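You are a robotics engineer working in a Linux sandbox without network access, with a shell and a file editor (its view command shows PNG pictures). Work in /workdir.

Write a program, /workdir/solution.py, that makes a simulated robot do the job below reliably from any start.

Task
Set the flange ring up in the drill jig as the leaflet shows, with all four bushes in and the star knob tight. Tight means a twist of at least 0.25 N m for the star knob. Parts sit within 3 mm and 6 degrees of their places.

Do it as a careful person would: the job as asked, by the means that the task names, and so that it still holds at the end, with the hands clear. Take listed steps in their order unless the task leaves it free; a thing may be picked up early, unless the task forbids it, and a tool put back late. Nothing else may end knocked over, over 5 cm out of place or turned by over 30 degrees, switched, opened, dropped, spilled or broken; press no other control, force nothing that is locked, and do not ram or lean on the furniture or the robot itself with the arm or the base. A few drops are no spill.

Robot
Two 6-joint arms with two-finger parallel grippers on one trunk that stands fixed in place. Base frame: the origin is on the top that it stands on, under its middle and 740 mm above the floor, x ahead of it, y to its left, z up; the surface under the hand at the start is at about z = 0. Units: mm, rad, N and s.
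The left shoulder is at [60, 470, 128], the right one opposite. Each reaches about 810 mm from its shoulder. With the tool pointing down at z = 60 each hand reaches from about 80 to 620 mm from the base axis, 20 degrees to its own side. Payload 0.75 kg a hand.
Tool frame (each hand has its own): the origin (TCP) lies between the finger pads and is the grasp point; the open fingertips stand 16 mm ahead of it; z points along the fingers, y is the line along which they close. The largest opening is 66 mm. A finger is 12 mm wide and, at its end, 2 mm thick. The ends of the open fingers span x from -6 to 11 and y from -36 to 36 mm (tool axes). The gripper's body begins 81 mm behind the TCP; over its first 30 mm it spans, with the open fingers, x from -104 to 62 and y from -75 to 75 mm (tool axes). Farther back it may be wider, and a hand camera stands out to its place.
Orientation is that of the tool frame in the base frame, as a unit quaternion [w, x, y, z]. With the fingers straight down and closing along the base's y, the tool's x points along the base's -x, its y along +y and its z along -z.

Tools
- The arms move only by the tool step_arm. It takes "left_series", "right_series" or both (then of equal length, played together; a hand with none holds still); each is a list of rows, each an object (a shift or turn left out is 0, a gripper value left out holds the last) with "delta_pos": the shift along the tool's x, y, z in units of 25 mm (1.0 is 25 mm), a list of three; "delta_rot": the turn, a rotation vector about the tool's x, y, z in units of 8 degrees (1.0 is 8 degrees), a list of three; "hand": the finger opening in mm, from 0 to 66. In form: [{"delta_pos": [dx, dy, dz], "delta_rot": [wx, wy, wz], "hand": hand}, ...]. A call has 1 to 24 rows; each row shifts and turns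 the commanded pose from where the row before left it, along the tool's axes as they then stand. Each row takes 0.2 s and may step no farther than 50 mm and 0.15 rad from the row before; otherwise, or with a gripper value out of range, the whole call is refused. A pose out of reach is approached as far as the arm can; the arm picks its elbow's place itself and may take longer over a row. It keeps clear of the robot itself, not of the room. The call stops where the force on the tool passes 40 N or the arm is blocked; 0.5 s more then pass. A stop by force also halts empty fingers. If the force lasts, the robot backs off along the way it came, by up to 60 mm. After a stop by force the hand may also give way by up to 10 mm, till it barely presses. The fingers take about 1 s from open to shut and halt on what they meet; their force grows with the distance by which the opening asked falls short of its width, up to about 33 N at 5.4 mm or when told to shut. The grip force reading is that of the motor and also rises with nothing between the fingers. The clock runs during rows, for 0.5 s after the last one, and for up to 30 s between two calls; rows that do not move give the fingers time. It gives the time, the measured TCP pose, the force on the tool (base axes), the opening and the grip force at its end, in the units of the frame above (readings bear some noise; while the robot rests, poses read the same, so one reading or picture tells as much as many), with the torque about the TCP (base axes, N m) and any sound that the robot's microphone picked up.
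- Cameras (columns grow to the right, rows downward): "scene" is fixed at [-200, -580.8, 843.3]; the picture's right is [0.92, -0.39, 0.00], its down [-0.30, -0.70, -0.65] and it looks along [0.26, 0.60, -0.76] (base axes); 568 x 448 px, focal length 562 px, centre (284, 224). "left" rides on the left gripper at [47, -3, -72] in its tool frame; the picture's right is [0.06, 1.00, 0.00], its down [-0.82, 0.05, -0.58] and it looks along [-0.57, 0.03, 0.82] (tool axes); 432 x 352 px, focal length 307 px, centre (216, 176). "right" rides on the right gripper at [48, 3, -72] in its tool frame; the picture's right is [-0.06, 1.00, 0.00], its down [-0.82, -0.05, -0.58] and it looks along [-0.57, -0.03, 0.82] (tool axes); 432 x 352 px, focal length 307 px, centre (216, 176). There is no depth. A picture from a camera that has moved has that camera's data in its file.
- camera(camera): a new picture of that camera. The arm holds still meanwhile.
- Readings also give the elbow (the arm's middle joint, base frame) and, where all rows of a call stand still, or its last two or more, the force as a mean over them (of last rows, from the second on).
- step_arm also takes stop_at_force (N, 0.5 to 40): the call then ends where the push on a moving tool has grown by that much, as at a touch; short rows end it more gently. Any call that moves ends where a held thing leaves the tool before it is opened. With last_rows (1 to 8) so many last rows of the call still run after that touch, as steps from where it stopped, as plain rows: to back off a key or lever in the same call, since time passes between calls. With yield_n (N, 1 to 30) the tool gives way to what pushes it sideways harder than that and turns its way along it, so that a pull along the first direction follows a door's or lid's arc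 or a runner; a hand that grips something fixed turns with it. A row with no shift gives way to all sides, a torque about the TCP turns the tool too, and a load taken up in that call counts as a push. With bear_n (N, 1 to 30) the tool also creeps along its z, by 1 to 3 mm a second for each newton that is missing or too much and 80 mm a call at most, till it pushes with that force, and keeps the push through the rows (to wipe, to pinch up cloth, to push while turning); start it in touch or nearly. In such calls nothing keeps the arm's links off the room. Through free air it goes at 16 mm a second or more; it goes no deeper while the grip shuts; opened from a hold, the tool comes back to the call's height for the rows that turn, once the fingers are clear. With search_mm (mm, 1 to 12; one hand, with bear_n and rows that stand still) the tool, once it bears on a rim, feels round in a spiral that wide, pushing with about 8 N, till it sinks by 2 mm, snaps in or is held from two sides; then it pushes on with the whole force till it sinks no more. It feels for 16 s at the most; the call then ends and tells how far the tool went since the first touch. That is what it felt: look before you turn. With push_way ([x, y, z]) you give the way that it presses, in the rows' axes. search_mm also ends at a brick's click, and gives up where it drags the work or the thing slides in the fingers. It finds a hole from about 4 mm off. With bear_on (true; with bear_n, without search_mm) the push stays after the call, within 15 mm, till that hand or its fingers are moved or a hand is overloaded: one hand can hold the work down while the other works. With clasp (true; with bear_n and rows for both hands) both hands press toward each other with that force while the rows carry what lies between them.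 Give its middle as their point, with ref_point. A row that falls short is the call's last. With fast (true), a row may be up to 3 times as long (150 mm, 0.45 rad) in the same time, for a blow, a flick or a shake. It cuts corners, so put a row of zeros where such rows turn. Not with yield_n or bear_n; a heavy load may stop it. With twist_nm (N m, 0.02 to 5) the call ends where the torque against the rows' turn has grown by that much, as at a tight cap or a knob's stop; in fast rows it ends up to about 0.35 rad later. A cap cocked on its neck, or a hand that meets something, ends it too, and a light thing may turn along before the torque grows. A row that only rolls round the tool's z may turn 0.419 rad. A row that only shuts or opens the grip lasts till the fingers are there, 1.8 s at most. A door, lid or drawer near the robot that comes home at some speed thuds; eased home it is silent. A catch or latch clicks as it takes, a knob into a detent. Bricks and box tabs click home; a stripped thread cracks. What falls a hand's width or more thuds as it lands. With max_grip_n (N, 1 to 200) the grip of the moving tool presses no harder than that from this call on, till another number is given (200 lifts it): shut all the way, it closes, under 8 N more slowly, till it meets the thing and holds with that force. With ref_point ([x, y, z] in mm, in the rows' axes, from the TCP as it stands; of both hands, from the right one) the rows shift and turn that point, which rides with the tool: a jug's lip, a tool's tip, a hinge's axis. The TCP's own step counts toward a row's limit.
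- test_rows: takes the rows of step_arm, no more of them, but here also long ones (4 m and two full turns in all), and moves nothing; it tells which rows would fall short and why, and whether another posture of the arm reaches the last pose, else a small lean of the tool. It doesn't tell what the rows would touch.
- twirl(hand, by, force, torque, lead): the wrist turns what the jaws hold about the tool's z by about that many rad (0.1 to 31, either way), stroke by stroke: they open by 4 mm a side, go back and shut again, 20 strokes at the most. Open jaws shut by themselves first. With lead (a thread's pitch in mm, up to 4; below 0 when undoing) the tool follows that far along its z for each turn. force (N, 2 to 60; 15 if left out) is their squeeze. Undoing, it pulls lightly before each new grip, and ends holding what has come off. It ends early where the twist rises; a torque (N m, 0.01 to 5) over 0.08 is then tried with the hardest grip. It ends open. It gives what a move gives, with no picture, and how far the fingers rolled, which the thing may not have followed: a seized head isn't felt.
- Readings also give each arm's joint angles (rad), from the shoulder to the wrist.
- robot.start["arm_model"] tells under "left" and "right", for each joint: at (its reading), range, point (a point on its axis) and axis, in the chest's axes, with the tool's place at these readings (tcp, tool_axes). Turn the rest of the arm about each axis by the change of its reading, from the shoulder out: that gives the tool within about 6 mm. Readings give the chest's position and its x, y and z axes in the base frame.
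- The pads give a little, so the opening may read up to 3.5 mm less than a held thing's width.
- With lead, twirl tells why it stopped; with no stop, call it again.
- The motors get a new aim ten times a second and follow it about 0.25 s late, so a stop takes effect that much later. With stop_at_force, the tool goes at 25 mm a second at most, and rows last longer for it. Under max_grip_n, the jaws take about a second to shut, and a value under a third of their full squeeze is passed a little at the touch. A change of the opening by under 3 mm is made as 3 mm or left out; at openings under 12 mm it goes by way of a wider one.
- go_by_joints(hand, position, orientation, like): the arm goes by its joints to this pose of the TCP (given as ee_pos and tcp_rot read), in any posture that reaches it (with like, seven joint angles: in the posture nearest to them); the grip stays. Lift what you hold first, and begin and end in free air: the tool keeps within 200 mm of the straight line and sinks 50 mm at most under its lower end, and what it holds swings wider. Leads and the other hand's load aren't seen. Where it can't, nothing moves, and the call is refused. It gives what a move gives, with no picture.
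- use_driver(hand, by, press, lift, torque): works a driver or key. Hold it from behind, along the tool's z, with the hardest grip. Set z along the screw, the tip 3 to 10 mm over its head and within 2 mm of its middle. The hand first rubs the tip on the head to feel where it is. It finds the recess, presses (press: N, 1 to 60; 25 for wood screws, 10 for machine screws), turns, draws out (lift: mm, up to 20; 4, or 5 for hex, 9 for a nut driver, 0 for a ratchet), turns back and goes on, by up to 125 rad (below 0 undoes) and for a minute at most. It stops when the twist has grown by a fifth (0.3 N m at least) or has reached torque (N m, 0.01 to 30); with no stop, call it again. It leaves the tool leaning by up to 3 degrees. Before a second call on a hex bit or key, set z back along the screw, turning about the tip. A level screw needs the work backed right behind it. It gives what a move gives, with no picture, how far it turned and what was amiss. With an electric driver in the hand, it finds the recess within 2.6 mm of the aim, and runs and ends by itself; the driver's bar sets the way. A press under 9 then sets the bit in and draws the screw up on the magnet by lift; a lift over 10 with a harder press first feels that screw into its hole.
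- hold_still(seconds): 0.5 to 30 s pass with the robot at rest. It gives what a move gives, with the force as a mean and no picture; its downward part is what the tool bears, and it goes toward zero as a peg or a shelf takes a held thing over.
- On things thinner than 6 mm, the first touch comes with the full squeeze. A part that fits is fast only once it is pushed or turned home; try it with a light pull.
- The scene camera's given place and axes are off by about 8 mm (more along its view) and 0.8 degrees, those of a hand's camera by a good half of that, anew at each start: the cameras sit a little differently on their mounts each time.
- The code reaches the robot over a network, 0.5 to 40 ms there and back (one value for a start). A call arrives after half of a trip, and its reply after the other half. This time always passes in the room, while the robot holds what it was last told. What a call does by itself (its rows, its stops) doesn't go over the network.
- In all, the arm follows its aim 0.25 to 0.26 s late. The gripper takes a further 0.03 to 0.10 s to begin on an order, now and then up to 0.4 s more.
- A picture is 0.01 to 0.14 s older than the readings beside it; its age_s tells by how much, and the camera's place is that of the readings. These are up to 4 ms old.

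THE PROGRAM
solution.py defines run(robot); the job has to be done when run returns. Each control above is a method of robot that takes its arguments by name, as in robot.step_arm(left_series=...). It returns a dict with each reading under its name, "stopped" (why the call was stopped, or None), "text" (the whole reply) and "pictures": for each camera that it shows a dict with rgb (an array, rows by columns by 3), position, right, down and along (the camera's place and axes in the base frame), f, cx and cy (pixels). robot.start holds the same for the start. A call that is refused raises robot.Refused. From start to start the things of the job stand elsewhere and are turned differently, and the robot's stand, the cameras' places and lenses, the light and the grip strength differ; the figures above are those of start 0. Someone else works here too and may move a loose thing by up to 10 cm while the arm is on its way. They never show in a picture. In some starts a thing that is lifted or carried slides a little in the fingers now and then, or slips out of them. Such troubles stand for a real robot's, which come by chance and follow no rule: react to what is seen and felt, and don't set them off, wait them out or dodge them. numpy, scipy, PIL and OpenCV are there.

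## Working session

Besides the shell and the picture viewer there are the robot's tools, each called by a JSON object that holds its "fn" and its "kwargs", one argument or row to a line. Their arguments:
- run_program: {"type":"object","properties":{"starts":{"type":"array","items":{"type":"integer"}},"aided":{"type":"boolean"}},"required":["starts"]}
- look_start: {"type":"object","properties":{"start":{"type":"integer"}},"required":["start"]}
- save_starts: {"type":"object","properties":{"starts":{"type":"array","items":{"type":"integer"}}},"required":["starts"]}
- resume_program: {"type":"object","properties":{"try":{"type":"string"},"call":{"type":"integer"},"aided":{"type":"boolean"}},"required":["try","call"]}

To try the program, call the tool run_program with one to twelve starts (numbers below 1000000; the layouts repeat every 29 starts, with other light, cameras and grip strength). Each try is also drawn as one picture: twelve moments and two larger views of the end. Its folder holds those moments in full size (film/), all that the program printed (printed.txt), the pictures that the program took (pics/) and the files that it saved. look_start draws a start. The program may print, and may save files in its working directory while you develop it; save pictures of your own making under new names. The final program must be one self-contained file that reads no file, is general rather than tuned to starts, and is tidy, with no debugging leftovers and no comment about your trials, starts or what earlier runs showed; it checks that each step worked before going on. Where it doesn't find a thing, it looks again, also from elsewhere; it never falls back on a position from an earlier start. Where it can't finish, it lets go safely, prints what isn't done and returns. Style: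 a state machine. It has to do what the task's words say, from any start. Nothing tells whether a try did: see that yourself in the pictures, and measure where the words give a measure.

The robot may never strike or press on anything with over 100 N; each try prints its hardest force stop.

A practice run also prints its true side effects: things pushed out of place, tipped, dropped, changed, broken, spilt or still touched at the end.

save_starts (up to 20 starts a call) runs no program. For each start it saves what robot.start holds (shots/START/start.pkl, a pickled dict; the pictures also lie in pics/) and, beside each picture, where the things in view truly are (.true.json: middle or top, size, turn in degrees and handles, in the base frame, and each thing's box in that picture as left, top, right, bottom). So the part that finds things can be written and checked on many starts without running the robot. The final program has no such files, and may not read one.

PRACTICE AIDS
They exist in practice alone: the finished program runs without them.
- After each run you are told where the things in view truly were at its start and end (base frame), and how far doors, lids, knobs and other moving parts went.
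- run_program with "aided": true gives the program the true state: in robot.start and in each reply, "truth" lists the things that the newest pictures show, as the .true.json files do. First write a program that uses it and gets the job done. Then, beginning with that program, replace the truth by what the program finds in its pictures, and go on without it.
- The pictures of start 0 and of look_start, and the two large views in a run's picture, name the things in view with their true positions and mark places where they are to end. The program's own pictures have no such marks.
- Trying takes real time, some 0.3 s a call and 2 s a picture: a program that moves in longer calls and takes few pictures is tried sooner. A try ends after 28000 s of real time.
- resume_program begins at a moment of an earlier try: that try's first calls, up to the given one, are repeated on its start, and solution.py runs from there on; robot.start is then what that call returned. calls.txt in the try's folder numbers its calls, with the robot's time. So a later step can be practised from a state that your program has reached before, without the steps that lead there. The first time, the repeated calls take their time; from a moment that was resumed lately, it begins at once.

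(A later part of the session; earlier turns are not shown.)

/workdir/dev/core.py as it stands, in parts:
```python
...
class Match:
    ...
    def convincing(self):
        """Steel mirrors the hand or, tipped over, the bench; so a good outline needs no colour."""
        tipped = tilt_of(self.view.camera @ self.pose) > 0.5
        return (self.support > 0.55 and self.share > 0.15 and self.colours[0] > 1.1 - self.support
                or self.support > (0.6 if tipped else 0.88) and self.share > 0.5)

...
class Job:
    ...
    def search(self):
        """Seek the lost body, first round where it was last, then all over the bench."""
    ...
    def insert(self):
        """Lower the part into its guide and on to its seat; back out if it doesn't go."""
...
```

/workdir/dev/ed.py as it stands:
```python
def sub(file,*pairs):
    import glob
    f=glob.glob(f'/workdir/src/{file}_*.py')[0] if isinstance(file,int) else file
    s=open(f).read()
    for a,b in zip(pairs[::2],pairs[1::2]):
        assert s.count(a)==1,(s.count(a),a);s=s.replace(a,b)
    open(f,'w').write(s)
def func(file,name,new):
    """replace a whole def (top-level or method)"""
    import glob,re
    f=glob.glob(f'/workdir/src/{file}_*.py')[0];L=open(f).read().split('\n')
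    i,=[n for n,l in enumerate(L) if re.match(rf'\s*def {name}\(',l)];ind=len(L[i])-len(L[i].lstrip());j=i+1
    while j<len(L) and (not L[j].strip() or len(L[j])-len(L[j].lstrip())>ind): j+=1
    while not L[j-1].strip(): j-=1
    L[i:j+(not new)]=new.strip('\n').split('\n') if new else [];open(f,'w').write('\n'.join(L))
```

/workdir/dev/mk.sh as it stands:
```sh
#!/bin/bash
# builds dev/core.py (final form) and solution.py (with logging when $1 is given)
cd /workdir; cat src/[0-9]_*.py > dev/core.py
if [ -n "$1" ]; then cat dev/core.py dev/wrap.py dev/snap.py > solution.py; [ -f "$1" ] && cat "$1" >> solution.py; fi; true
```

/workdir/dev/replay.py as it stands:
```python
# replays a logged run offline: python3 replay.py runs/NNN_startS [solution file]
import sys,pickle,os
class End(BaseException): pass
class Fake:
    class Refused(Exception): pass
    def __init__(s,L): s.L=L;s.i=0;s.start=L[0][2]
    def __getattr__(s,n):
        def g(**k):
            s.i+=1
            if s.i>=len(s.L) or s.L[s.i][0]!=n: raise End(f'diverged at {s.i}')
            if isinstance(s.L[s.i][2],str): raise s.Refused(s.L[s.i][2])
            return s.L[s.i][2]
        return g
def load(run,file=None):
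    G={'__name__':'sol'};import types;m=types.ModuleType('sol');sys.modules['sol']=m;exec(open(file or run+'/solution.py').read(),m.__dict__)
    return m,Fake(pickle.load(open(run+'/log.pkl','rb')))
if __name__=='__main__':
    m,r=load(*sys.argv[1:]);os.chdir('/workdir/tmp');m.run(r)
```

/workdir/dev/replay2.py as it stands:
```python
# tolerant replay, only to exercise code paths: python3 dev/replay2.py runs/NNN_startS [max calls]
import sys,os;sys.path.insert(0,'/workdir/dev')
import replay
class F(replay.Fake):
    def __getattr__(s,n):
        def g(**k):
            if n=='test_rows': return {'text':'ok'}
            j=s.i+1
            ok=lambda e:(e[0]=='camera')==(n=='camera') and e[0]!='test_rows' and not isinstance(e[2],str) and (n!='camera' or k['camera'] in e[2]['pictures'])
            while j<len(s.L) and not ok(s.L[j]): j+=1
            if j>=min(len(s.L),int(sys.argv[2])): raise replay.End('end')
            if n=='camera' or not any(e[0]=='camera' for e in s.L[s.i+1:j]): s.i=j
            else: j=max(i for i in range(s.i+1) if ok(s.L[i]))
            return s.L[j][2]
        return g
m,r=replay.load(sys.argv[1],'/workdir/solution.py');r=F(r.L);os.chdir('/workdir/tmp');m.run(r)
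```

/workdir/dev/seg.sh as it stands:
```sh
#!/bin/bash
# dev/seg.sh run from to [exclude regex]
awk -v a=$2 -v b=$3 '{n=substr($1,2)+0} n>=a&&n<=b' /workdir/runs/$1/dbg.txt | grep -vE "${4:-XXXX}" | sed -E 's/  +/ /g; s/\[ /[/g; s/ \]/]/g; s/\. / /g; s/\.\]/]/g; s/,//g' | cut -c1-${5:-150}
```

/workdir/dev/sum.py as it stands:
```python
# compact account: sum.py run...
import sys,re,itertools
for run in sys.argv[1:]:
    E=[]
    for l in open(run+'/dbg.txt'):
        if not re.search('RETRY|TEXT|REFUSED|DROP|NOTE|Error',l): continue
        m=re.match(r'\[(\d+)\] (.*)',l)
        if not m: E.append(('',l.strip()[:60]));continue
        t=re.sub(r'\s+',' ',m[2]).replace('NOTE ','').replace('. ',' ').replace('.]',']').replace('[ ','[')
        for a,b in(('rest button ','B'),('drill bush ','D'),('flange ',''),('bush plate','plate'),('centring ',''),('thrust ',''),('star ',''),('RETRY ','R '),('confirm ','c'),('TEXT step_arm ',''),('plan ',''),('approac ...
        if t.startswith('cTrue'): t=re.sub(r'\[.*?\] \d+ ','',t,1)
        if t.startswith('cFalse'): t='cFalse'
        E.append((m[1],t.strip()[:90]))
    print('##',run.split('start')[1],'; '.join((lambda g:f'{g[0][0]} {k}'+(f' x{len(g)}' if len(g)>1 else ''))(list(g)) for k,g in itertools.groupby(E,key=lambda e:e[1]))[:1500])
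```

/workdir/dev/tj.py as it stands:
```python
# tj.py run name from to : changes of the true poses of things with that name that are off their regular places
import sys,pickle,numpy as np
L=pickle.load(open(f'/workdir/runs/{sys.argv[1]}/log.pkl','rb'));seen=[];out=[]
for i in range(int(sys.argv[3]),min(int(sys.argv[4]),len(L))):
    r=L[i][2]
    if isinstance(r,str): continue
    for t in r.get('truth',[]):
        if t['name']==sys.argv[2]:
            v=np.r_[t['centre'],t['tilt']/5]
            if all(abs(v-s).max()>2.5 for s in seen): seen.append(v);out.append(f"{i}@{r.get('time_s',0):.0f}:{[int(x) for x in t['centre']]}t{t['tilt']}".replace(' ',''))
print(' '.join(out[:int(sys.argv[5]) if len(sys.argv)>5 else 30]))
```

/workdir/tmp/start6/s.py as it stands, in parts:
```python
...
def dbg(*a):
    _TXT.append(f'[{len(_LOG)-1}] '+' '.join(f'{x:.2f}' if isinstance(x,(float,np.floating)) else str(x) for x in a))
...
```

{"fn": "run_program", "kwargs": {
  "starts": [8,9,10,11,12,14,17,18,19,21,22,23],
  "aided": true
}}

```text
start 8: the program ran to its end; ended at 824 s after 488 calls; force stops 0; side effects: none; picture: runs/026_start8/film.png
truly, at the start (base frame, mm): jig base middle [145.0, -47.0, 47.0], turned 90.0 degrees; rest button middle [317.0, -219.0, 17.0], turned 127.0 degrees; rest button middle [289.0, -181.0, 17.0], turned 127.0 degrees; rest button middle [260.0, -143.0, 17.0], turned 127.0 degrees; centring boss middle [157.0, -211.0, 25.0], turned 107.0 degrees; flange ring middle [8.0, -257.0, 8.0], turned 78.0 degrees; bush plate middle [33.0, 167.0, 14.0], turned 98.0 degrees; drill bush middle [264.0, 14.0, 18.0], turned 69.0 degrees; drill bush middle [282.0, 58.0, 18.0], turned 69.0 degrees; drill bush middle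 [299.0, 103.0, 18.0], turned 69.0 degrees; drill bush middle [317.0, 148.0, 18.0], turned 69.0 degrees; thrust collar middle [167.0, 79.0, 6.0], turned 122.0 degrees; star knob middle [225.0, 235.0, 14.0], turned 95.0 degrees; bush stand middle [291.0, 81.0, 8.0], turned 69.0 degrees; button stand middle [289.0, -181.0, 8.0], turned 127.0 degrees
truly, at the end (base frame, mm): jig base middle [143.0, -50.0, 47.0], turned 89.0 degrees; flange ring middle [143.0, -63.0, 36.0], turned 54.0 degrees; bush plate middle [143.0, -47.0, 58.0], turned 89.0 degrees; drill bush middle [115.0, -35.0, 57.0], turned 88.0 degrees; drill bush middle [114.0, -91.0, 57.0], turned 61.0 degrees; drill bush middle [171.0, -92.0, 57.0], turned -61.0 degrees; drill bush middle [172.0, -36.0, 57.0], turned 82.0 degrees; thrust collar middle [143.0, -63.0, 78.0], turned 120.0 degrees; star knob middle [143.0, -63.0, 98.0], turned -136.0 degrees; button stand middle [288.0, -181.0, 8.0], turned 127.0 degrees; bush stand middle [290.0, 81.0, 8.0], turned 69.0 degrees
The flange ring is set up and the star knob is tight.
calls 489 pics 110 real 1237

start 9: the program ran to its end; ended at 857 s after 509 calls; force stops 0; side effects: none; picture: runs/026_start9/film.png
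truly, at the start (base frame, mm): jig base middle [145.0, -47.0, 47.0], turned 90.0 degrees; rest button middle [246.0, -287.0, 17.0], turned 76.0 degrees; rest button middle [257.0, -240.0, 17.0], turned 76.0 degrees; rest button middle [268.0, -193.0, 17.0], turned 76.0 degrees; centring boss middle [138.0, -237.0, 25.0], turned 112.0 degrees; flange ring middle [20.0, -236.0, 8.0], turned 74.0 degrees; bush plate middle [19.0, 179.0, 14.0], turned 111.0 degrees; drill bush middle [269.0, 17.0, 18.0], turned 90.0 degrees; drill bush middle [269.0, 65.0, 18.0], turned 90.0 degrees; drill bush middle [268.0, 113.0, 18.0], turned 90.0 degrees; drill bush middle [268.0, 161.0, 18.0], turned 90.0 degrees; thrust collar middle [148.0, 172.0, 6.0], turned 87.0 degrees; button stand middle [257.0, -240.0, 8.0], turned 76.0 degrees; bush stand middle [268.0, 89.0, 8.0], turned 90.0 degrees
truly, at the end (base frame, mm): jig base middle [145.0, -47.0, 47.0], turned 90.0 degrees; flange ring middle [145.0, -61.0, 36.0], turned 60.0 degrees; bush plate middle [145.0, -44.0, 58.0], turned 90.0 degrees; drill bush middle [117.0, -32.0, 57.0], turned 97.0 degrees; drill bush middle [117.0, -88.0, 57.0], turned 53.0 degrees; drill bush middle [173.0, -89.0, 57.0], turned -83.0 degrees; drill bush middle [173.0, -32.0, 57.0], turned 16.0 degrees; thrust collar middle [145.0, -60.0, 78.0], turned 72.0 degrees; star knob middle [145.0, -60.0, 98.0], turned -144.0 degrees; button stand middle [257.0, -240.0, 8.0], turned 76.0 degrees; bush stand middle [268.0, 89.0, 8.0], turned 90.0 degrees
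The flange ring is set up and the star knob is tight.
calls 510 pics 113 real 1267

start 10: the program ran to its end; ended at 854 s after 511 calls; force stops 0; side effects: none; picture: runs/026_start10/film.png
truly, at the start (base frame, mm): jig base middle [155.0, 47.0, 47.0], turned -90.0 degrees; rest button middle [-12.0, 196.0, 17.0], turned -75.0 degrees; rest button middle [0.0, 149.0, 17.0], turned -75.0 degrees; centring boss middle [151.0, 274.0, 25.0], turned -120.0 degrees; flange ring middle [288.0, 330.0, 8.0], turned -97.0 degrees; bush plate middle [239.0, -220.0, 14.0], turned -93.0 degrees; drill bush middle [54.0, -96.0, 18.0], turned -116.0 degrees; drill bush middle [33.0, -139.0, 18.0], turned -116.0 degrees; drill bush middle [13.0, -182.0, 18.0], turned -116.0 degrees; drill bush middle [-8.0, -225.0, 18.0], turned -116.0 degrees; thrust collar middle [131.0, -117.0, 6.0], turned -93.0 degrees; star knob middle [115.0, -306.0, 14.0], turned -115.0 degrees
truly, at the end (base frame, mm): jig base middle [155.0, 48.0, 47.0], turned -90.0 degrees; flange ring middle [154.0, 61.0, 36.0], turned -164.0 degrees; bush plate middle [155.0, 45.0, 58.0], turned -90.0 degrees; drill bush middle [126.0, 32.0, 57.0], turned -148.0 degrees; drill bush middle [127.0, 89.0, 57.0], turned 137.0 degrees; drill bush middle [183.0, 89.0, 57.0], turned -132.0 degrees; drill bush middle [183.0, 33.0, 57.0], turned -92.0 degrees; thrust collar middle [155.0, 61.0, 78.0], turned -71.0 degrees; star knob middle [155.0, 61.0, 98.0], turned 35.0 degrees; bush stand middle [23.0, -161.0, 8.0], turned -116.0 degrees; button stand middle [1.0, 150.0, 8.0], turned -75.0 degrees
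The flange ring is set up and the star knob is tight.
calls 512 pics 115 real 1273

start 11: the program ran to its end; ended at 1161 s after 710 calls; force stops 0; side effects: none; picture: runs/026_start11/film.png
truly, at the start (base frame, mm): jig base middle [155.0, 47.0, 47.0], turned -90.0 degrees; rest button middle [93.0, 277.0, 17.0], turned -91.0 degrees; rest button middle [93.0, 229.0, 17.0], turned -91.0 degrees; rest button middle [92.0, 181.0, 17.0], turned -91.0 degrees; centring boss middle [258.0, 245.0, 25.0], turned -92.0 degrees; flange ring middle [193.0, 366.0, 8.0], turned -84.0 degrees; bush plate middle [280.0, -180.0, 14.0], turned -67.0 degrees; drill bush middle [-15.0, -108.0, 18.0], turned -77.0 degrees; drill bush middle [-4.0, -154.0, 18.0], turned -77.0 degrees; drill bush middle [7.0, -201.0, 18.0], turned -77.0 degrees; drill bush middle [18.0, -248.0, 18.0], turned -77.0 degrees; thrust collar middle [113.0, -94.0, 6.0], turned -51.0 degrees; star knob middle [143.0, -208.0, 14.0], turned -89.0 degrees; bush stand middle [1.0, -178.0, 8.0], turned -77.0 degrees; leaflet middle [485.0, 83.0, 133.0], turned -92.0 degrees
truly, at the end (base frame, mm): jig base middle [155.0, 48.0, 47.0], turned -90.0 degrees; rest button middle [134.0, 24.0, 17.0], turned 63.0 degrees; flange ring middle [155.0, 61.0, 36.0], turned -130.0 degrees; bush plate middle [155.0, 45.0, 58.0], turned -91.0 degrees; drill bush middle [127.0, 33.0, 57.0], turned -69.0 degrees; drill bush middle [127.0, 90.0, 57.0], turned 130.0 degrees; drill bush middle [184.0, 89.0, 57.0], turned -98.0 degrees; drill bush middle [183.0, 33.0, 57.0], turned -56.0 degrees; thrust collar middle [155.0, 60.0, 78.0], turned -99.0 degrees; star knob middle [155.0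, 61.0, 98.0], turned 77.0 degrees; button stand middle [92.0, 230.0, 8.0], turned -91.0 degrees; leaflet middle [485.0, 83.0, 133.0], turned -92.0 degrees; bush stand middle [2.0, -177.0, 8.0], turned -77.0 degrees
The flange ring is set up and the star knob is tight.
calls 711 pics 170 real 1531

start 12: the program ran to its end; ended at 945 s after 534 calls; force stops 0; side effects: none; picture: runs/026_start12/film.png
truly, at the start (base frame, mm): jig base middle [145.0, -47.0, 47.0], turned 90.0 degrees; rest button middle [251.0, -346.0, 17.0], turned 70.0 degrees; rest button middle [268.0, -301.0, 17.0], turned 70.0 degrees; rest button middle [285.0, -256.0, 17.0], turned 70.0 degrees; centring boss middle [141.0, -237.0, 25.0], turned 74.0 degrees; flange ring middle [36.0, -298.0, 8.0], turned 89.0 degrees; bush plate middle [23.0, 172.0, 14.0], turned 100.0 degrees; drill bush middle [298.0, 57.0, 18.0], turned 95.0 degrees; drill bush middle [294.0, 104.0, 18.0], turned 95.0 degrees; drill bush middle [290.0, 152.0, 18.0], turned 95.0 degrees; drill bush middle [285.0, 200.0, 18.0], turned 95.0 degrees; thrust collar middle [179.0, 96.0, 6.0], turned 53.0 degrees; star knob middle [173.0, 200.0, 14.0], turned 71.0 degrees; bush stand middle [292.0, 128.0, 8.0], turned 95.0 degrees; button stand middle [268.0, -301.0, 8.0], turned 70.0 degrees
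truly, at the end (base frame, mm): jig base middle [144.0, -47.0, 47.0], turned 90.0 degrees; rest button middle [166.0, -96.0, 17.0], turned 124.0 degrees; flange ring middle [144.0, -60.0, 36.0], turned 79.0 degrees; bush plate middle [144.0, -44.0, 58.0], turned 90.0 degrees; drill bush middle [116.0, -32.0, 57.0], turned 97.0 degrees; drill bush middle [115.0, -88.0, 57.0], turned -165.0 degrees; drill bush middle [172.0, -88.0, 57.0], turned -66.0 degrees; drill bush middle [172.0, -32.0, 57.0], turned -5.0 degrees; thrust collar middle [145.0, -60.0, 78.0], turned 37.0 degrees; star knob middle [144.0, -60.0, 98.0], turned -140.0 degrees; button stand middle [268.0, -301.0, 8.0], turned 69.0 degrees; bush stand middle [291.0, 128.0, 8.0], turned 95.0 degrees
The flange ring is set up and the star knob is tight.
calls 535 pics 119 real 1361

start 14: the program ran to its end; ended at 830 s after 490 calls; force stops 0; side effects: none; picture: runs/026_start14/film.png
truly, at the start (base frame, mm): jig base middle [145.0, -47.0, 47.0], turned 90.0 degrees; rest button middle [326.0, -313.0, 17.0], turned 91.0 degrees; rest button middle [325.0, -265.0, 17.0], turned 91.0 degrees; rest button middle [324.0, -217.0, 17.0], turned 91.0 degrees; centring boss middle [160.0, -196.0, 25.0], turned 114.0 degrees; flange ring middle [17.0, -317.0, 8.0], turned 66.0 degrees; bush plate middle [18.0, 184.0, 14.0], turned 98.0 degrees; drill bush middle [296.0, 104.0, 18.0], turned 111.0 degrees; drill bush middle [278.0, 149.0, 18.0], turned 111.0 degrees; drill bush middle [260.0, 193.0, 18.0], turned 111.0 degrees; drill bush middle [243.0, 238.0, 18.0], turned 111.0 degrees; thrust collar middle [158.0, 169.0, 6.0], turned 83.0 degrees; star knob middle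 [150.0, 288.0, 14.0], turned 73.0 degrees; bush stand middle [269.0, 171.0, 8.0], turned 111.0 degrees; button stand middle [325.0, -265.0, 8.0], turned 91.0 degrees
truly, at the end (base frame, mm): jig base middle [145.0, -47.0, 47.0], turned 90.0 degrees; rest button middle [166.0, -96.0, 17.0], turned 19.0 degrees; flange ring middle [145.0, -60.0, 36.0], turned 120.0 degrees; bush plate middle [145.0, -44.0, 58.0], turned 90.0 degrees; drill bush middle [117.0, -32.0, 57.0], turned 122.0 degrees; drill bush middle [117.0, -89.0, 57.0], turned -141.0 degrees; drill bush middle [173.0, -89.0, 57.0], turned -59.0 degrees; drill bush middle [174.0, -32.0, 57.0], turned 32.0 degrees; thrust collar middle [145.0, -60.0, 78.0], turned 66.0 degrees; star knob middle [145.0, -60.0, 98.0], turned -145.0 degrees; button stand middle [325.0, -266.0, 8.0], turned 91.0 degrees; bush stand middle [269.0, 172.0, 8.0], turned 112.0 degrees
The flange ring is set up and the star knob is tight.
calls 491 pics 110 real 1214

start 17: the program ran to its end; ended at 879 s after 517 calls; force stops 0; side effects: none; picture: runs/026_start17/film.png
truly, at the start (base frame, mm): jig base middle [145.0, -47.0, 47.0], turned 90.0 degrees; rest button middle [297.0, -214.0, 17.0], turned 107.0 degrees; rest button middle [283.0, -168.0, 17.0], turned 107.0 degrees; rest button middle [269.0, -122.0, 17.0], turned 107.0 degrees; centring boss middle [22.0, -121.0, 25.0], turned 56.0 degrees; flange ring middle [5.0, -256.0, 8.0], turned 105.0 degrees; bush plate middle [45.0, 150.0, 14.0], turned 79.0 degrees; drill bush middle [312.0, 97.0, 18.0], turned 115.0 degrees; drill bush middle [292.0, 141.0, 18.0], turned 115.0 degrees; drill bush middle [271.0, 184.0, 18.0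], turned 115.0 degrees; drill bush middle [250.0, 227.0, 18.0], turned 115.0 degrees; thrust collar middle [167.0, 150.0, 6.0], turned 96.0 degrees; star knob middle [112.0, 310.0, 14.0], turned 73.0 degrees; button stand middle [283.0, -168.0, 8.0], turned 107.0 degrees; bush stand middle [281.0, 162.0, 8.0], turned 115.0 degrees
truly, at the end (base frame, mm): jig base middle [145.0, -47.0, 47.0], turned 90.0 degrees; flange ring middle [146.0, -60.0, 36.0], turned 91.0 degrees; bush plate middle [146.0, -44.0, 58.0], turned 90.0 degrees; drill bush middle [117.0, -32.0, 57.0], turned -142.0 degrees; drill bush middle [118.0, -89.0, 57.0], turned -136.0 degrees; drill bush middle [174.0, -32.0, 57.0], turned 37.0 degrees; thrust collar middle [145.0, -60.0, 78.0], turned 74.0 degrees; star knob middle [145.0, -60.0, 98.0], turned -133.0 degrees; button stand middle [283.0, -168.0, 8.0], turned 107.0 degrees; bush stand middle [281.0, 163.0, 8.0], turned 116.0 degrees
The flange ring is set up and the star knob is tight.
calls 518 pics 116 real 1311

start 18: the program ran to its end; ended at 854 s after 521 calls; force stops 0; side effects: none; picture: runs/026_start18/film.png
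truly, at the start (base frame, mm): jig base middle [155.0, -53.0, 47.0], turned -90.0 degrees; centring boss middle [271.0, 16.0, 25.0], turned -104.0 degrees; flange ring middle [169.0, 272.0, 8.0], turned -95.0 degrees; bush plate middle [271.0, -251.0, 14.0], turned -55.0 degrees; drill bush middle [23.0, -180.0, 18.0], turned -107.0 degrees; drill bush middle [9.0, -226.0, 18.0], turned -107.0 degrees; drill bush middle [-6.0, -272.0, 18.0], turned -107.0 degrees; drill bush middle [-20.0, -318.0, 18.0], turned -107.0 degrees; thrust collar middle [108.0, -203.0, 6.0], turned -100.0 degrees; star knob middle [127.0, -283.0, 14.0], turned -80.0 degrees
truly, at the end (base frame, mm): jig base middle [154.0, -55.0, 47.0], turned -90.0 degrees; centring boss middle [154.0, -42.0, 41.0], turned -77.0 degrees; flange ring middle [154.0, -42.0, 36.0], turned -109.0 degrees; bush plate middle [155.0, -58.0, 58.0], turned -90.0 degrees; drill bush middle [126.0, -70.0, 57.0], turned -151.0 degrees; drill bush middle [127.0, -14.0, 57.0], turned -106.0 degrees; drill bush middle [183.0, -70.0, 57.0], turned -94.0 degrees; thrust collar middle [154.0, -42.0, 78.0], turned -87.0 degrees; star knob middle [154.0, -42.0, 98.0], turned 89.0 degrees; bush stand middle [2.0, -250.0, 8.0], turned -107.0 degrees; button stand middle [53.0, 152.0, 8.0], turned -89.0 degrees; leaflet middle [486.0, -55.0, 133.0], turned -93.0 degrees
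The flange ring is set up and the star knob is tight.
calls 522 pics 117 real 1343

start 19: the program ran to its end; ended at 877 s after 512 calls; force stops 0; side effects: none; picture: runs/026_start19/film.png
truly, at the start (base frame, mm): jig base middle [145.0, -47.0, 47.0], turned 90.0 degrees; rest button middle [325.0, -252.0, 17.0], turned 88.0 degrees; rest button middle [326.0, -204.0, 17.0], turned 88.0 degrees; rest button middle [327.0, -156.0, 17.0], turned 88.0 degrees; centring boss middle [135.0, -263.0, 25.0], turned 106.0 degrees; flange ring middle [15.0, -259.0, 8.0], turned 65.0 degrees; bush plate middle [42.0, 205.0, 14.0], turned 110.0 degrees; drill bush middle [271.0, 18.0, 18.0], turned 95.0 degrees; drill bush middle [266.0, 65.0, 18.0], turned 95.0 degrees; drill bush middle [262.0, 113.0, 18.0], turned 95.0 degrees; thrust collar middle [149.0, 117.0, 6.0], turned 91.0 degrees; star knob middle [163.0, 207.0, 14.0], turned 93.0 degrees; button stand middle [326.0, -204.0, 8.0], turned 88.0 degrees; bush stand middle [264.0, 89.0, 8.0], turned 95.0 degrees
truly, at the end (base frame, mm): jig base middle [144.0, -49.0, 47.0], turned 89.0 degrees; flange ring middle [144.0, -62.0, 36.0], turned 52.0 degrees; bush plate middle [144.0, -46.0, 58.0], turned 89.0 degrees; drill bush middle [116.0, -33.0, 57.0], turned 103.0 degrees; drill bush middle [115.0, -90.0, 57.0], turned 93.0 degrees; drill bush middle [171.0, -91.0, 57.0], turned -72.0 degrees; drill bush middle [172.0, -34.0, 57.0], turned 19.0 degrees; thrust collar middle [143.0, -62.0, 78.0], turned 77.0 degrees; star knob middle [144.0, -62.0, 98.0], turned -125.0 degrees; button stand middle [325.0, -206.0, 8.0], turned 89.0 degrees; bush stand middle [264.0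, 91.0, 8.0], turned 95.0 degrees
The flange ring is set up and the star knob is tight.
calls 513 pics 114 real 1361

start 21: the program ran to its end; ended at 1356 s after 749 calls; force stops 0; side effects: none; picture: runs/026_start21/film.png
truly, at the start (base frame, mm): jig base middle [145.0, -47.0, 47.0], turned 90.0 degrees; rest button middle [263.0, -289.0, 17.0], turned 82.0 degrees; rest button middle [270.0, -241.0, 17.0], turned 82.0 degrees; rest button middle [276.0, -194.0, 17.0], turned 82.0 degrees; centring boss middle [164.0, -242.0, 25.0], turned 103.0 degrees; flange ring middle [24.0, -262.0, 8.0], turned 77.0 degrees; bush plate middle [17.0, 186.0, 14.0], turned 111.0 degrees; drill bush middle [323.0, 55.0, 18.0], turned 107.0 degrees; drill bush middle [309.0, 101.0, 18.0], turned 107.0 degrees; drill bush middle [295.0, 147.0, 18.0], turned 107.0 degrees; drill bush middle [281.0, 193.0, 18.0], turned 107.0 degrees; thrust collar middle [216.0, 150.0, 6.0], turned 69.0 degrees; star knob middle [169.0, 246.0, 14.0], turned 95.0 degrees; bush stand middle [302.0, 124.0, 8.0], turned 107.0 degrees; button stand middle [270.0, -241.0, 8.0], turned 82.0 degrees
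truly, at the end (base frame, mm): jig base middle [145.0, -47.0, 47.0], turned 90.0 degrees; bush plate middle [145.0, -44.0, 58.0], turned 89.0 degrees; drill bush middle [117.0, -32.0, 57.0], turned 35.0 degrees; drill bush middle [116.0, -88.0, 57.0], turned -152.0 degrees; drill bush middle [173.0, -32.0, 57.0], turned 24.0 degrees; thrust collar middle [145.0, -60.0, 78.0], turned 37.0 degrees; star knob middle [145.0, -60.0, 98.0], turned -146.0 degrees; button stand middle [270.0, -241.0, 8.0], turned 82.0 degrees; bush stand middle [302.0, 124.0, 8.0], turned 107.0 degrees
The flange ring is set up and the star knob is tight.
calls 750 pics 177 real 1753

start 22: the program ran to its end; ended at 1179 s after 703 calls; force stops 0; side effects: none; picture: runs/026_start22/film.png
truly, at the start (base frame, mm): jig base middle [145.0, -47.0, 47.0], turned 90.0 degrees; rest button middle [289.0, -315.0, 17.0], turned 79.0 degrees; rest button middle [298.0, -268.0, 17.0], turned 79.0 degrees; rest button middle [307.0, -221.0, 17.0], turned 79.0 degrees; centring boss middle [143.0, -208.0, 25.0], turned 106.0 degrees; flange ring middle [17.0, -260.0, 8.0], turned 82.0 degrees; bush plate middle [45.0, 191.0, 14.0], turned 112.0 degrees; drill bush middle [274.0, 57.0, 18.0], turned 82.0 degrees; drill bush middle [281.0, 105.0, 18.0], turned 82.0 degrees; drill bush middle [287.0, 153.0, 18.0], turned 82.0 degrees; drill bush middle [293.0, 200.0, 18.0], turned 82.0 degrees; thrust collar middle [186.0, 116.0, 6.0], turned 58.0 degrees; star knob middle [203.0, 275.0, 14.0], turned 89.0 degrees; bush stand middle [284.0, 129.0, 8.0], turned 82.0 degrees; button stand middle [298.0, -268.0, 8.0], turned 79.0 degrees
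truly, at the end (base frame, mm): jig base middle [145.0, -47.0, 47.0], turned 90.0 degrees; flange ring middle [145.0, -60.0, 36.0], turned 67.0 degrees; bush plate middle [145.0, -44.0, 58.0], turned 90.0 degrees; drill bush middle [117.0, -89.0, 57.0], turned 39.0 degrees; drill bush middle [173.0, -89.0, 57.0], turned -86.0 degrees; drill bush middle [174.0, -32.0, 57.0], turned 5.0 degrees; thrust collar middle [145.0, -61.0, 78.0], turned 38.0 degrees; star knob middle [145.0, -60.0, 98.0], turned -160.0 degrees; button stand middle [298.0, -269.0, 8.0], turned 79.0 degrees; bush stand middle [284.0, 129.0, 8.0], turned 82.0 degrees
The flange ring is set up and the star knob is tight.
calls 704 pics 160 real 1574

start 23: the program ran to its end; ended at 813 s after 495 calls; force stops 0; side effects: none; picture: runs/026_start23/film.png
truly, at the start (base frame, mm): jig base middle [145.0, 53.0, 47.0], turned 90.0 degrees; rest button middle [307.0, -164.0, 17.0], turned 121.0 degrees; rest button middle [282.0, -122.0, 17.0], turned 121.0 degrees; rest button middle [258.0, -81.0, 17.0], turned 121.0 degrees; centring boss middle [151.0, -137.0, 25.0], turned 107.0 degrees; flange ring middle [131.0, -263.0, 8.0], turned 100.0 degrees; bush plate middle [46.0, 303.0, 14.0], turned 99.0 degrees; drill bush middle [266.0, 115.0, 18.0], turned 83.0 degrees; drill bush middle [272.0, 162.0, 18.0], turned 83.0 degrees; drill bush middle [277.0, 210.0, 18.0], turned 83.0 degrees; drill bush middle [283.0, 258.0, 18.0], turned 83.0 degrees; thrust collar middle [183.0, 216.0, 6.0], turned 58.0 degrees; star knob middle [233.0, 374.0, 14.0], turned 61.0 degrees; bush stand middle [275.0, 186.0, 8.0], turned 83.0 degrees; button stand middle [282.0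, -122.0, 8.0], turned 121.0 degrees
truly, at the end (base frame, mm): jig base middle [144.0, 58.0, 47.0], turned 90.0 degrees; flange ring middle [145.0, 44.0, 36.0], turned 123.0 degrees; bush plate middle [144.0, 60.0, 58.0], turned 90.0 degrees; drill bush middle [116.0, 73.0, 57.0], turned 95.0 degrees; drill bush middle [116.0, 17.0, 57.0], turned 15.0 degrees; drill bush middle [172.0, 16.0, 57.0], turned 61.0 degrees; drill bush middle [173.0, 73.0, 57.0], turned 1.0 degrees; thrust collar middle [145.0, 45.0, 78.0], turned 32.0 degrees; star knob middle [144.0, 45.0, 98.0], turned 146.0 degrees; bush stand middle [275.0, 186.0, 8.0], turned 83.0 degrees; button stand middle [282.0, -124.0, 8.0], turned 121.0 degrees
The flange ring is set up and the star knob is tight.
calls 496 pics 111 real 1197
```

```bash
cd /workdir; cp -r src tmp/src026; python3 dev/sum.py runs/026_* | cut -c1-170
```

```text
## 10 
## 11 119 R boss search; 133 cTrue boss [255 242 1] 0; 208 stopped in row 6 (right hand): the held thing left the tool; the commanded pose is now the; 208 R plate recover
## 12 194 coax 3.90; 196 coaxed -2.60; 201 R D1 search; 339 coax 6.20; 343 coaxed -5.08
## 14 
## 17 
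## 18 121 R boss search; 135 cTrue boss [302 -43 -0] 0; 276 coax 4.90; 278 coaxed -0.59; 304 coax 4.70; 307 coaxed -3.02
## 19 87 coax 5.40; 89 coaxed 0.11; 185 R plate search; 195 cTrue plate [40 98 0] 0; 273 coax 5.80; 275 coaxed -2.03; 304 coax 3.80; 306 coaxed 1.92
## 21 41 R B1 search; 179 stopped in row 8 (right hand): the held thing left the tool; the commanded pose is now the; 179 R ring recover; 192 R ring search; 207 cTrue rin
## 22 102 stopped in row 4 (right hand): the held thing left the tool; the commanded pose is now the; 102 R B3 recover; 114 R B3 search; 125 cTrue B3 [346 -115 8] 90; 127
## 23 
## 8 87 coax 5.50; 89 coaxed 0.56; 200 coax 3.60; 202 coaxed 0.69; 208 R D1 search
## 9 211 R D1 search/workdir/dev/sum.py:11: DeprecationWarning: 'count' is passed as positional argument
  if t.startswith('cTrue'): t=re.sub(r'\[.*?\] \d+ ','',t,1)
```

```bash
cd /workdir; sed -i "s/,'',t,1)/,'',t,count=1)/" dev/sum.py; python3 dev/sum.py runs/026_start2[12]; for a in "12 197 215" "8 203 222" "9 206 225" "21 37 56"; do set -- $a; echo "#### $1"; dev/seg.sh runs/026_start$1 $2 $3 'mv|jig|button [123]|boss|ring|plate' 150 | head -12; done
```

```text
## 21 41 R B1 search; 179 stopped in row 8 (right hand): the held thing left the tool; the commanded pose is now the; 179 R ring recover; 192 R ring search; 207 cTrue ring [13 -258 -1] 0; 267 R D1 search; 348 stopped in row 8 (left hand): the held thing left the tool; the commanded pose is now the ; 348 R D1 recover; 361 R D1 search; 380 cTrue D1 [323 49 26] 89; 462 coax 3.10; 464 coaxed 0.93; 545 stopped in row 8 (left hand): the held thing left the tool; the commanded pose is now the ; 545 R knob recover x2; 568 R knob search; 592 cTrue knob [172 241 -1] 0
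## 22 102 stopped in row 4 (right hand): the held thing left the tool; the commanded pose is now the; 102 R B3 recover; 114 R B3 search; 125 cTrue B3 [346 -115 8] 90; 127 R B3 approach; 127 right lean 100 roll 92 116 tilt 90 detour; 164 R B3 choose x2; 181 R B3 search; 201 cFalse x2; 223 cTrue B3 [220 -355 8] 90; 292 stopped in row 15 (right hand): the held thing left the tool; the commanded pose is now th; 292 R ring recover; 305 R ring search; 319 cTrue ring [82 -186 -0] 0; 360 stopped in row 8 (left hand): the held thing left the tool; the commanded pose is now the ; 360 R plate recover; 372 R plate search; 387 cTrue plate [48 171 -0] 0; 409 coax 3.20; 411 coaxed -0.26
#### 12
#### 8
#### 9
#### 21awk: fatal: cannot open file `/workdir/runs/runs/026_start12/dbg.txt' for reading: No such file or directory
awk: fatal: cannot open file `/workdir/runs/runs/026_start8/dbg.txt' for reading: No such file or directory
awk: fatal: cannot open file `/workdir/runs/runs/026_start9/dbg.txt' for reading: No such file or directory
awk: fatal: cannot open file `/workdir/runs/runs/026_start21/dbg.txt' for reading: No such file or directory
```

```bash
cd /workdir; for a in "12 197 215" "8 203 222" "9 206 225" "21 37 56" "21 263 280"; do set -- $a; echo "#### $1"; dev/seg.sh 026_start$1 $2 $3 'mv|jig|m rest button|boss|ring|plate' 150 | head -12; done
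```

```text
#### 12
[199] fingers 43 42.60 0.00
[201] RETRY drill bush 1 search
[201] == search | drill bush 1 left t 329.80 tries 1
#### 8
[206] fingers 43 42.70 0.20
[208] RETRY drill bush 1 search
[208] == search | drill bush 1 left t 343.20 tries 1
[210] found bush stand [291 80] 68
[210] == plan | drill bush 1 left t 347.70 tries 1
[212] plan left approach lean 0 roll -6 32 tilt 0 
[212] == approach | drill bush 1 left t 347.70 tries 1
[214] m bush stand True s 1.00 q 0.88 sh 0.50 c 0.82 [-0.7 -0.3 0.2] [-0 -0 0]
[214] M bush stand True s 1.00 q 0.88 sh 0.50 c 0.82 [-0.7 -0.3 0.1] [-0 -0 0]
[214] m drill bush 1 True s 0.93 q 0.55 sh 1.00 c 1.00 [-0.4 -0.2 0.1] [0.2 -0.1 0]
[216] m bush stand True s 1.00 q 0.87 sh 0.35 c 0.73 [0.1 -0 0.1] [-0 0 0]
[216] M bush stand True s 1.00 q 0.87 sh 0.35 c 0.73 [0.1 0 0.1] [-0 0 0.1]
#### 9
[209] fingers 43 43.40 0.00
[211] RETRY drill bush 1 search
[211] == search | drill bush 1 left t 337.00 tries 1
[223] found bush stand [263 89] 90
[223] == plan | drill bush 1 left t 373.40 tries 1
[225] plan left approach lean 0 roll 1 34 tilt 0 
[225] == approach | drill bush 1 left t 373.40 tries 1
#### 21
[38] plan left approach lean 0 roll 2 85 tilt 0 
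[38] == approach | rest button 1 left t 96.20 tries 0
[41] m button stand False s 0.36 q 0.16 sh 0.60 c 0.87 [1.8 -6.3 0.2] [-0.1 0 2.3]
[41] M button stand True s 0.87 q 0.72 sh 0.67 c 0.89 [-19.1 -11.8 0.2] [-0 -0 9.1]
[41] RETRY rest button 1 search
[41] == search | rest button 1 left t 105.30 tries 1
#### 21
[267] RETRY drill bush 1 search
[267] == search | drill bush 1 left t 427.30 tries 1
```

```bash
cd /workdir; dev/seg.sh 026_start22 125 183 'jig|m rest button [12]|boss|ring|plate' 150; python3 dev/tj.py 026_start22 "rest button" 100 230 2>&1 | tail -30
```

```text
[125] NOTE confirm True rest button 3 [347 -112 6] 95 [346 -115 8] 90
[125] == plan | rest button 3 right t 220.40 tries 2
[127] RETRY rest button 3 approach
[127] plan right approach lean 100 roll 92 116 tilt 90 NOTE detour 
[127] == approach | rest button 3 right t 220.40 tries 3
[130] mv [353 -132 71] miss [0.3 -0.8 1] [0.1 -0.2 0.5] F [1.0 0.2 1.3] gap 66.10
[131] m rest button 3 True s 0.85 q 0.56 sh 1.00 c 0.06 [0.4 0.7 -0.7] [0.3 -0.6 0]
[131] M rest button 3 True s 0.81 q 0.63 sh 1.00 c 0.05 [1.2 0.8 -0.9] [1.1 -1.7 0]
[132] mv [346 -118 23] miss [1.6 -0.4 -1.6] [0 0 0.2] F [0.4 0.0 1.7] gap 28.10
[133] m rest button 3 True s 0.83 q 0.58 sh 1.00 c 0.00 [-0.1 -0.2 -0] [0.2 -0.8 0]
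[133] M rest button 3 True s 0.83 q 0.58 sh 1.00 c 0.00 [-0.1 -0.2 -0] [0.3 -1.1 0]
[133] == pick | rest button 3 right t 236.40 tries 3
[134] mv [351 -118 4] miss [0.3 1.2 0.3] [-0 -0.3 -0.1] F [-0.7 -0.7 6.3] gap 28.10
[135] mv [351 -118 5] miss [-0.3 -0 -0] [-0.3 0 0.2] F [0.0 -0.3 4.1] gap 27.30
[136] fingers 0 14.50 20.60
[137] mv [350 -119 44] miss [2 -0.7 -0.1] [-0.1 -0.1 -0.1] F [0.1 0.1 -2.7] gap 14.50
[137] == carry | rest button 3 right t 242.70 tries 3
[138] m rest button 3 True s 0.90 q 0.65 sh 0.56 c 1.00 [0.1 -1.6 0.2] [0 -0.1 0]
[138] M rest button 3 True s 0.90 q 0.68 sh 0.56 c 1.00 [0.2 -1.6 0.2] [0.1 -0.5 0]
[138] M rest button 3 True s 0.91 q 0.63 sh 0.51 c 1.00 [-1.7 -2 -0.6] [-3.5 12.7 0]
[141] mv [132 -321 25] miss [0.3 1.8 -0.1] [-0 -0.1 0.1] F [0.1 0.4 1.9] gap 14.50
[141] == align | rest button 3 right t 251.50 tries 3
[142] m rest button 3 True s 0.95 q 0.67 sh 0.56 c 0.00 [-0.1 -0 0] [0.1 -0.1 0]
[142] M rest button 3 True s 0.95 q 0.69 sh 0.54 c 0.00 [-0.1 -0 0] [0.4 -0.3 0]
[142] M rest button 3 False s 0.00 q 0.00 sh 0.38 c 0.94 [-0.3 0 -1.9] [-3.3 17.1 -0]
[143] mv [132 -321 17] miss [2 1.3 -0] [0.1 -0 -0.3] F [0.1 0.0 2.0] gap 14.50
[144] m rest button 3 True s 0.95 q 0.68 sh 0.56 c 0.01 [-0.1 -0 0] [0 0 0]
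[144] M rest button 3 True s 0.75 q 0.37 sh 0.51 c 0.93 [2.4 0.5 -3.2] [0.2 0.4 0]
[144] M rest button 3 False s 0.00 q 0.00 sh 0.38 c 0.92 [-0.3 0 -1.9] [-3.3 17 -0]
[145] mv [132 -321 9] miss [1 0.2 -0.5] [-0.1 -0.3 -0] F [0.6 0.1 1.2] gap 14.50
[146] m rest button 3 True s 0.90 q 0.66 sh 0.56 c 0.00 [-0 0 0] [0 -0 0]
[146] M rest button 3 True s 0.90 q 0.39 sh 0.51 c 0.94 [2.6 0.6 -3.3] [0.1 -0.1 0]
[146] M rest button 3 False s 0.00 q 0.00 sh 0.38 c 0.87 [-0.3 0 -1.8] [-3.3 17 -0]
[147] mv [132 -321 8] miss [-1.1 -1.3 -1] [-0.1 -0 0] F [0.5 1.2 0.1] gap 14.50
[148] mv [132 -321 7] miss [1.2 0.7 0] [0.1 -0.2 -0.1] F [0.1 -1.0 1.5] gap 14.50
[148] == insert | rest button 3 right t 256.30 tries 3
[149] mv [132 -321 4] miss [0.6 0.4 0.2] [0.4 -0.3 -0] F [0.1 -0.7 7.2] gap 14.50
[149] == release | rest button 3 right t 257.40 tries 3
[151] fingers 24 22.30 0.00
[152] mv [133 -322 49] miss [0 -0.8 -0.9] [0.2 -0.1 -0.7] F [0.0 0.3 -2.5] gap 24.60
[152] == verify | rest button 3 right t 261.40 tries 3
[153] m rest button 3 True s 0.87 q 0.56 sh 1.00 c 0.00 [0.4 2 1.4] [0.2 0.6 0]
[153] == plan | rest button 3 right t 261.40 tries 3
[155] plan right approach lean 40 roll 115 -78 tilt 90 
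[155] == approach | rest button 3 right t 261.40 tries 3
[157] mv [189 -320 49] miss [1.1 1.6 2.3] [0.4 -0.1 -0.1] F [0.0 0.2 1.9] gap 65.80
[158] m rest button 3 True s 0.82 q 0.57 sh 1.00 c 0.90 [-2.4 -0.2 -2] [0.2 -0.2 -0.1]
[158] M rest button 3 True s 0.82 q 0.65 sh 1.00 c 0.88 [-2.2 -0 -2.4] [1 -1.4 -0]
[159] mv [143 -319 26] miss [0.5 1.2 -0.4] [0.5 0.1 0.1] F [3.2 1.3 -0.5] gap 27.80
[160] m rest button 3 False s 0.59 q 0.17 sh 1.00 c 0.00 [-0.4 -0.7 -0.2] [0.1 -0.1 0]
[160] M rest button 3 True s 0.62 q 0.19 sh 1.00 c 0.00 [-0.9 -2.8 1] [0.5 -0.4 0]
[160] == pick | rest button 3 right t 270.90 tries 3
[161] mv [131 -321 10] miss [-1 1.2 -0.2] [0.4 0 0.6] F [1.6 0.3 0.8] gap 27.80
[162] mv [131 -321 9] miss [-0.7 -0.5 0.3] [-0.1 0.3 0.3] F [0.1 0.7 0.2] gap 27.80
[163] fingers 0 0.00 16.60
[164] fingers 28 28.10 0.00
[164] RETRY rest button 3 choose
[164] == plan | rest button 3 right t 276.70 tries 4
[166] plan right approach lean -50 roll -66 92 tilt 88 
[166] == approach | rest button 3 right t 276.70 tries 4
[169] mv [151 -321 85] miss [-1.3 0.1 0.4] [0.2 -0.1 0.1] F [0.5 -0.6 1.8] gap 66.10
[170] m rest button 3 False s 0.47 q 0.14 sh 1.00 c 0.00 [-0.1 -0.2 2.4] [-0.6 0 -0]
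[170] M rest button 3 True s 0.74 q 0.22 sh 1.00 c 0.00 [-2.3 3.1 -5.9] [0.5 -0.9 0]
[171] mv [136 -318 30] miss [-1.3 2.2 -0.1] [0.3 0.2 0.2] F [-0.2 0.4 1.9] gap 28.10
[172] m rest button 3 True s 0.61 q 0.20 sh 1.00 c 0.00 [0.4 -0.8 0.1] [-0.4 0.3 0]
[172] M rest button 3 True s 0.77 q 0.24 sh 1.00 c 0.00 [-1.6 1.8 0.6] [2.3 1.8 -0]
[172] == pick | rest button 3 right t 294.40 tries 4
[173] mv [126 -316 12] miss [0.5 -0 -0] [0.4 -0.1 0.1] F [0.6 0.9 0.7] gap 28.10
[174] fingers 0 0.00 16.60
[175] fingers 28 28.10 0.00
[175] RETRY rest button 3 choose
[175] == plan | rest button 3 right t 299.10 tries 5
[177] plan right approach lean 40 roll 108 -78 tilt 88 
[177] == approach | rest button 3 right t 299.10 tries 5
[180] mv [183 -312 56] miss [0.4 -1.1 1.8] [-0.2 -0.2 -0.1] F [1.0 -0.1 1.1] gap 66.10
[181] m rest button 3 False s 0.51 q 0.17 sh 1.00 c 0.00 [1.3 1 -0.2] [0.2 -0.2 0]
[181] M rest button 3 False s 0.56 q 0.24 sh 1.00 c 0.00 [0.9 -4.9 0.8] [0.9 0.1 -0]
[181] RETRY rest button 3 search
[181] == search | rest button 3 right t 315.20 tries 6
100@0:[103,-60,17]t0 100@0:[166,-97,17]t0 100@0:[309,-222,57]t0 102@182:[317,-193,18]t113 103@183:[336,-134,8]t90 104@184:[352,-115,8]t90 137@243:[353,-117,48]t90 140@248:[145,-317,130]t104 141@252:[134,-318,29]t93 143@253:[136,-319,21]t93 145@254:[135,-319,12]t93 147@255:[132,-321,11]t93 149@257:[134,-319,8]t92 159@271:[227,-355,8]t90
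```

```bash
cd /workdir; python3 - <<'E'
import re,glob,collections,numpy as np
D=collections.defaultdict(list)
for f in glob.glob('runs/026_*/dbg.txt'):
    st=None
    for l in open(f):
        m=re.search(r'== (\w+) \| (.*?) (left|right|None)',l)
        if m: st,pn=m[1],m[2]
        m=re.search(r' ([mM]) (.*?) (True|False) s (\S+) q (\S+) sh (\S+) c (\S+)',l)
        if m and m[3]=='True' and m[2]==pn and st in('approach',):
            D[re.sub(r' \d','',m[2]),m[1]].append((float(m[5]),float(m[4]),float(m[7])))
for k,v in sorted(D.items()):
    v=np.array(v);print(k,len(v),np.sort(v[:,0])[:8],np.median(v[:,0]))
E
```

```text
('bush plate', 'M') 33 [0.46 0.48 0.5  0.5  0.5  0.51 0.51 0.51] 0.57
('bush plate', 'm') 32 [0.46 0.47 0.49 0.5  0.5  0.51 0.51 0.51] 0.57
('centring boss', 'M') 25 [0.42 0.43 0.48 0.54 0.54 0.55 0.56 0.58] 0.66
('centring boss', 'm') 25 [0.42 0.43 0.49 0.54 0.54 0.55 0.56 0.59] 0.66
('drill bush', 'M') 2 [0.63 0.65] 0.64
('drill bush', 'm') 98 [0.44 0.47 0.5  0.52 0.52 0.52 0.54 0.54] 0.65
('flange ring', 'M') 28 [0.52 0.54 0.56 0.56 0.56 0.56 0.57 0.58] 0.595
('flange ring', 'm') 28 [0.52 0.54 0.56 0.56 0.57 0.57 0.57 0.58] 0.595
('rest button', 'M') 8 [0.19 0.22 0.24 0.58 0.63 0.65 0.67 0.7 ] 0.605
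('rest button', 'm') 78 [0.2  0.56 0.57 0.58 0.62 0.62 0.67 0.67] 0.8
('star knob', 'M') 26 [0.52 0.53 0.53 0.54 0.54 0.54 0.57 0.58] 0.625
('star knob', 'm') 26 [0.52 0.53 0.53 0.54 0.54 0.54 0.57 0.58] 0.625
('thrust collar', 'M') 26 [0.52 0.54 0.55 0.59 0.6  0.62 0.66 0.66] 0.715
('thrust collar', 'm') 26 [0.52 0.54 0.55 0.59 0.6  0.62 0.66 0.66] 0.715
```

```bash
cd /workdir; python3 - <<'E'
import sys; sys.path.insert(0,'dev')
from ed import *
sub(2,'''or self.support > (0.6 if tipped else 0.88) and self.share > 0.5)''','''or self.support > (0.6 if tipped else 0.88) and self.share > 0.5 and self.quality > 0.3)''')
E
dev/mk.sh dev/p_drop.py; export OMP_NUM_THREADS=1; python3 dev/replay2.py runs/026_start10 120 | tail -2
```

```text
calls 120 pics 30 real 10
```

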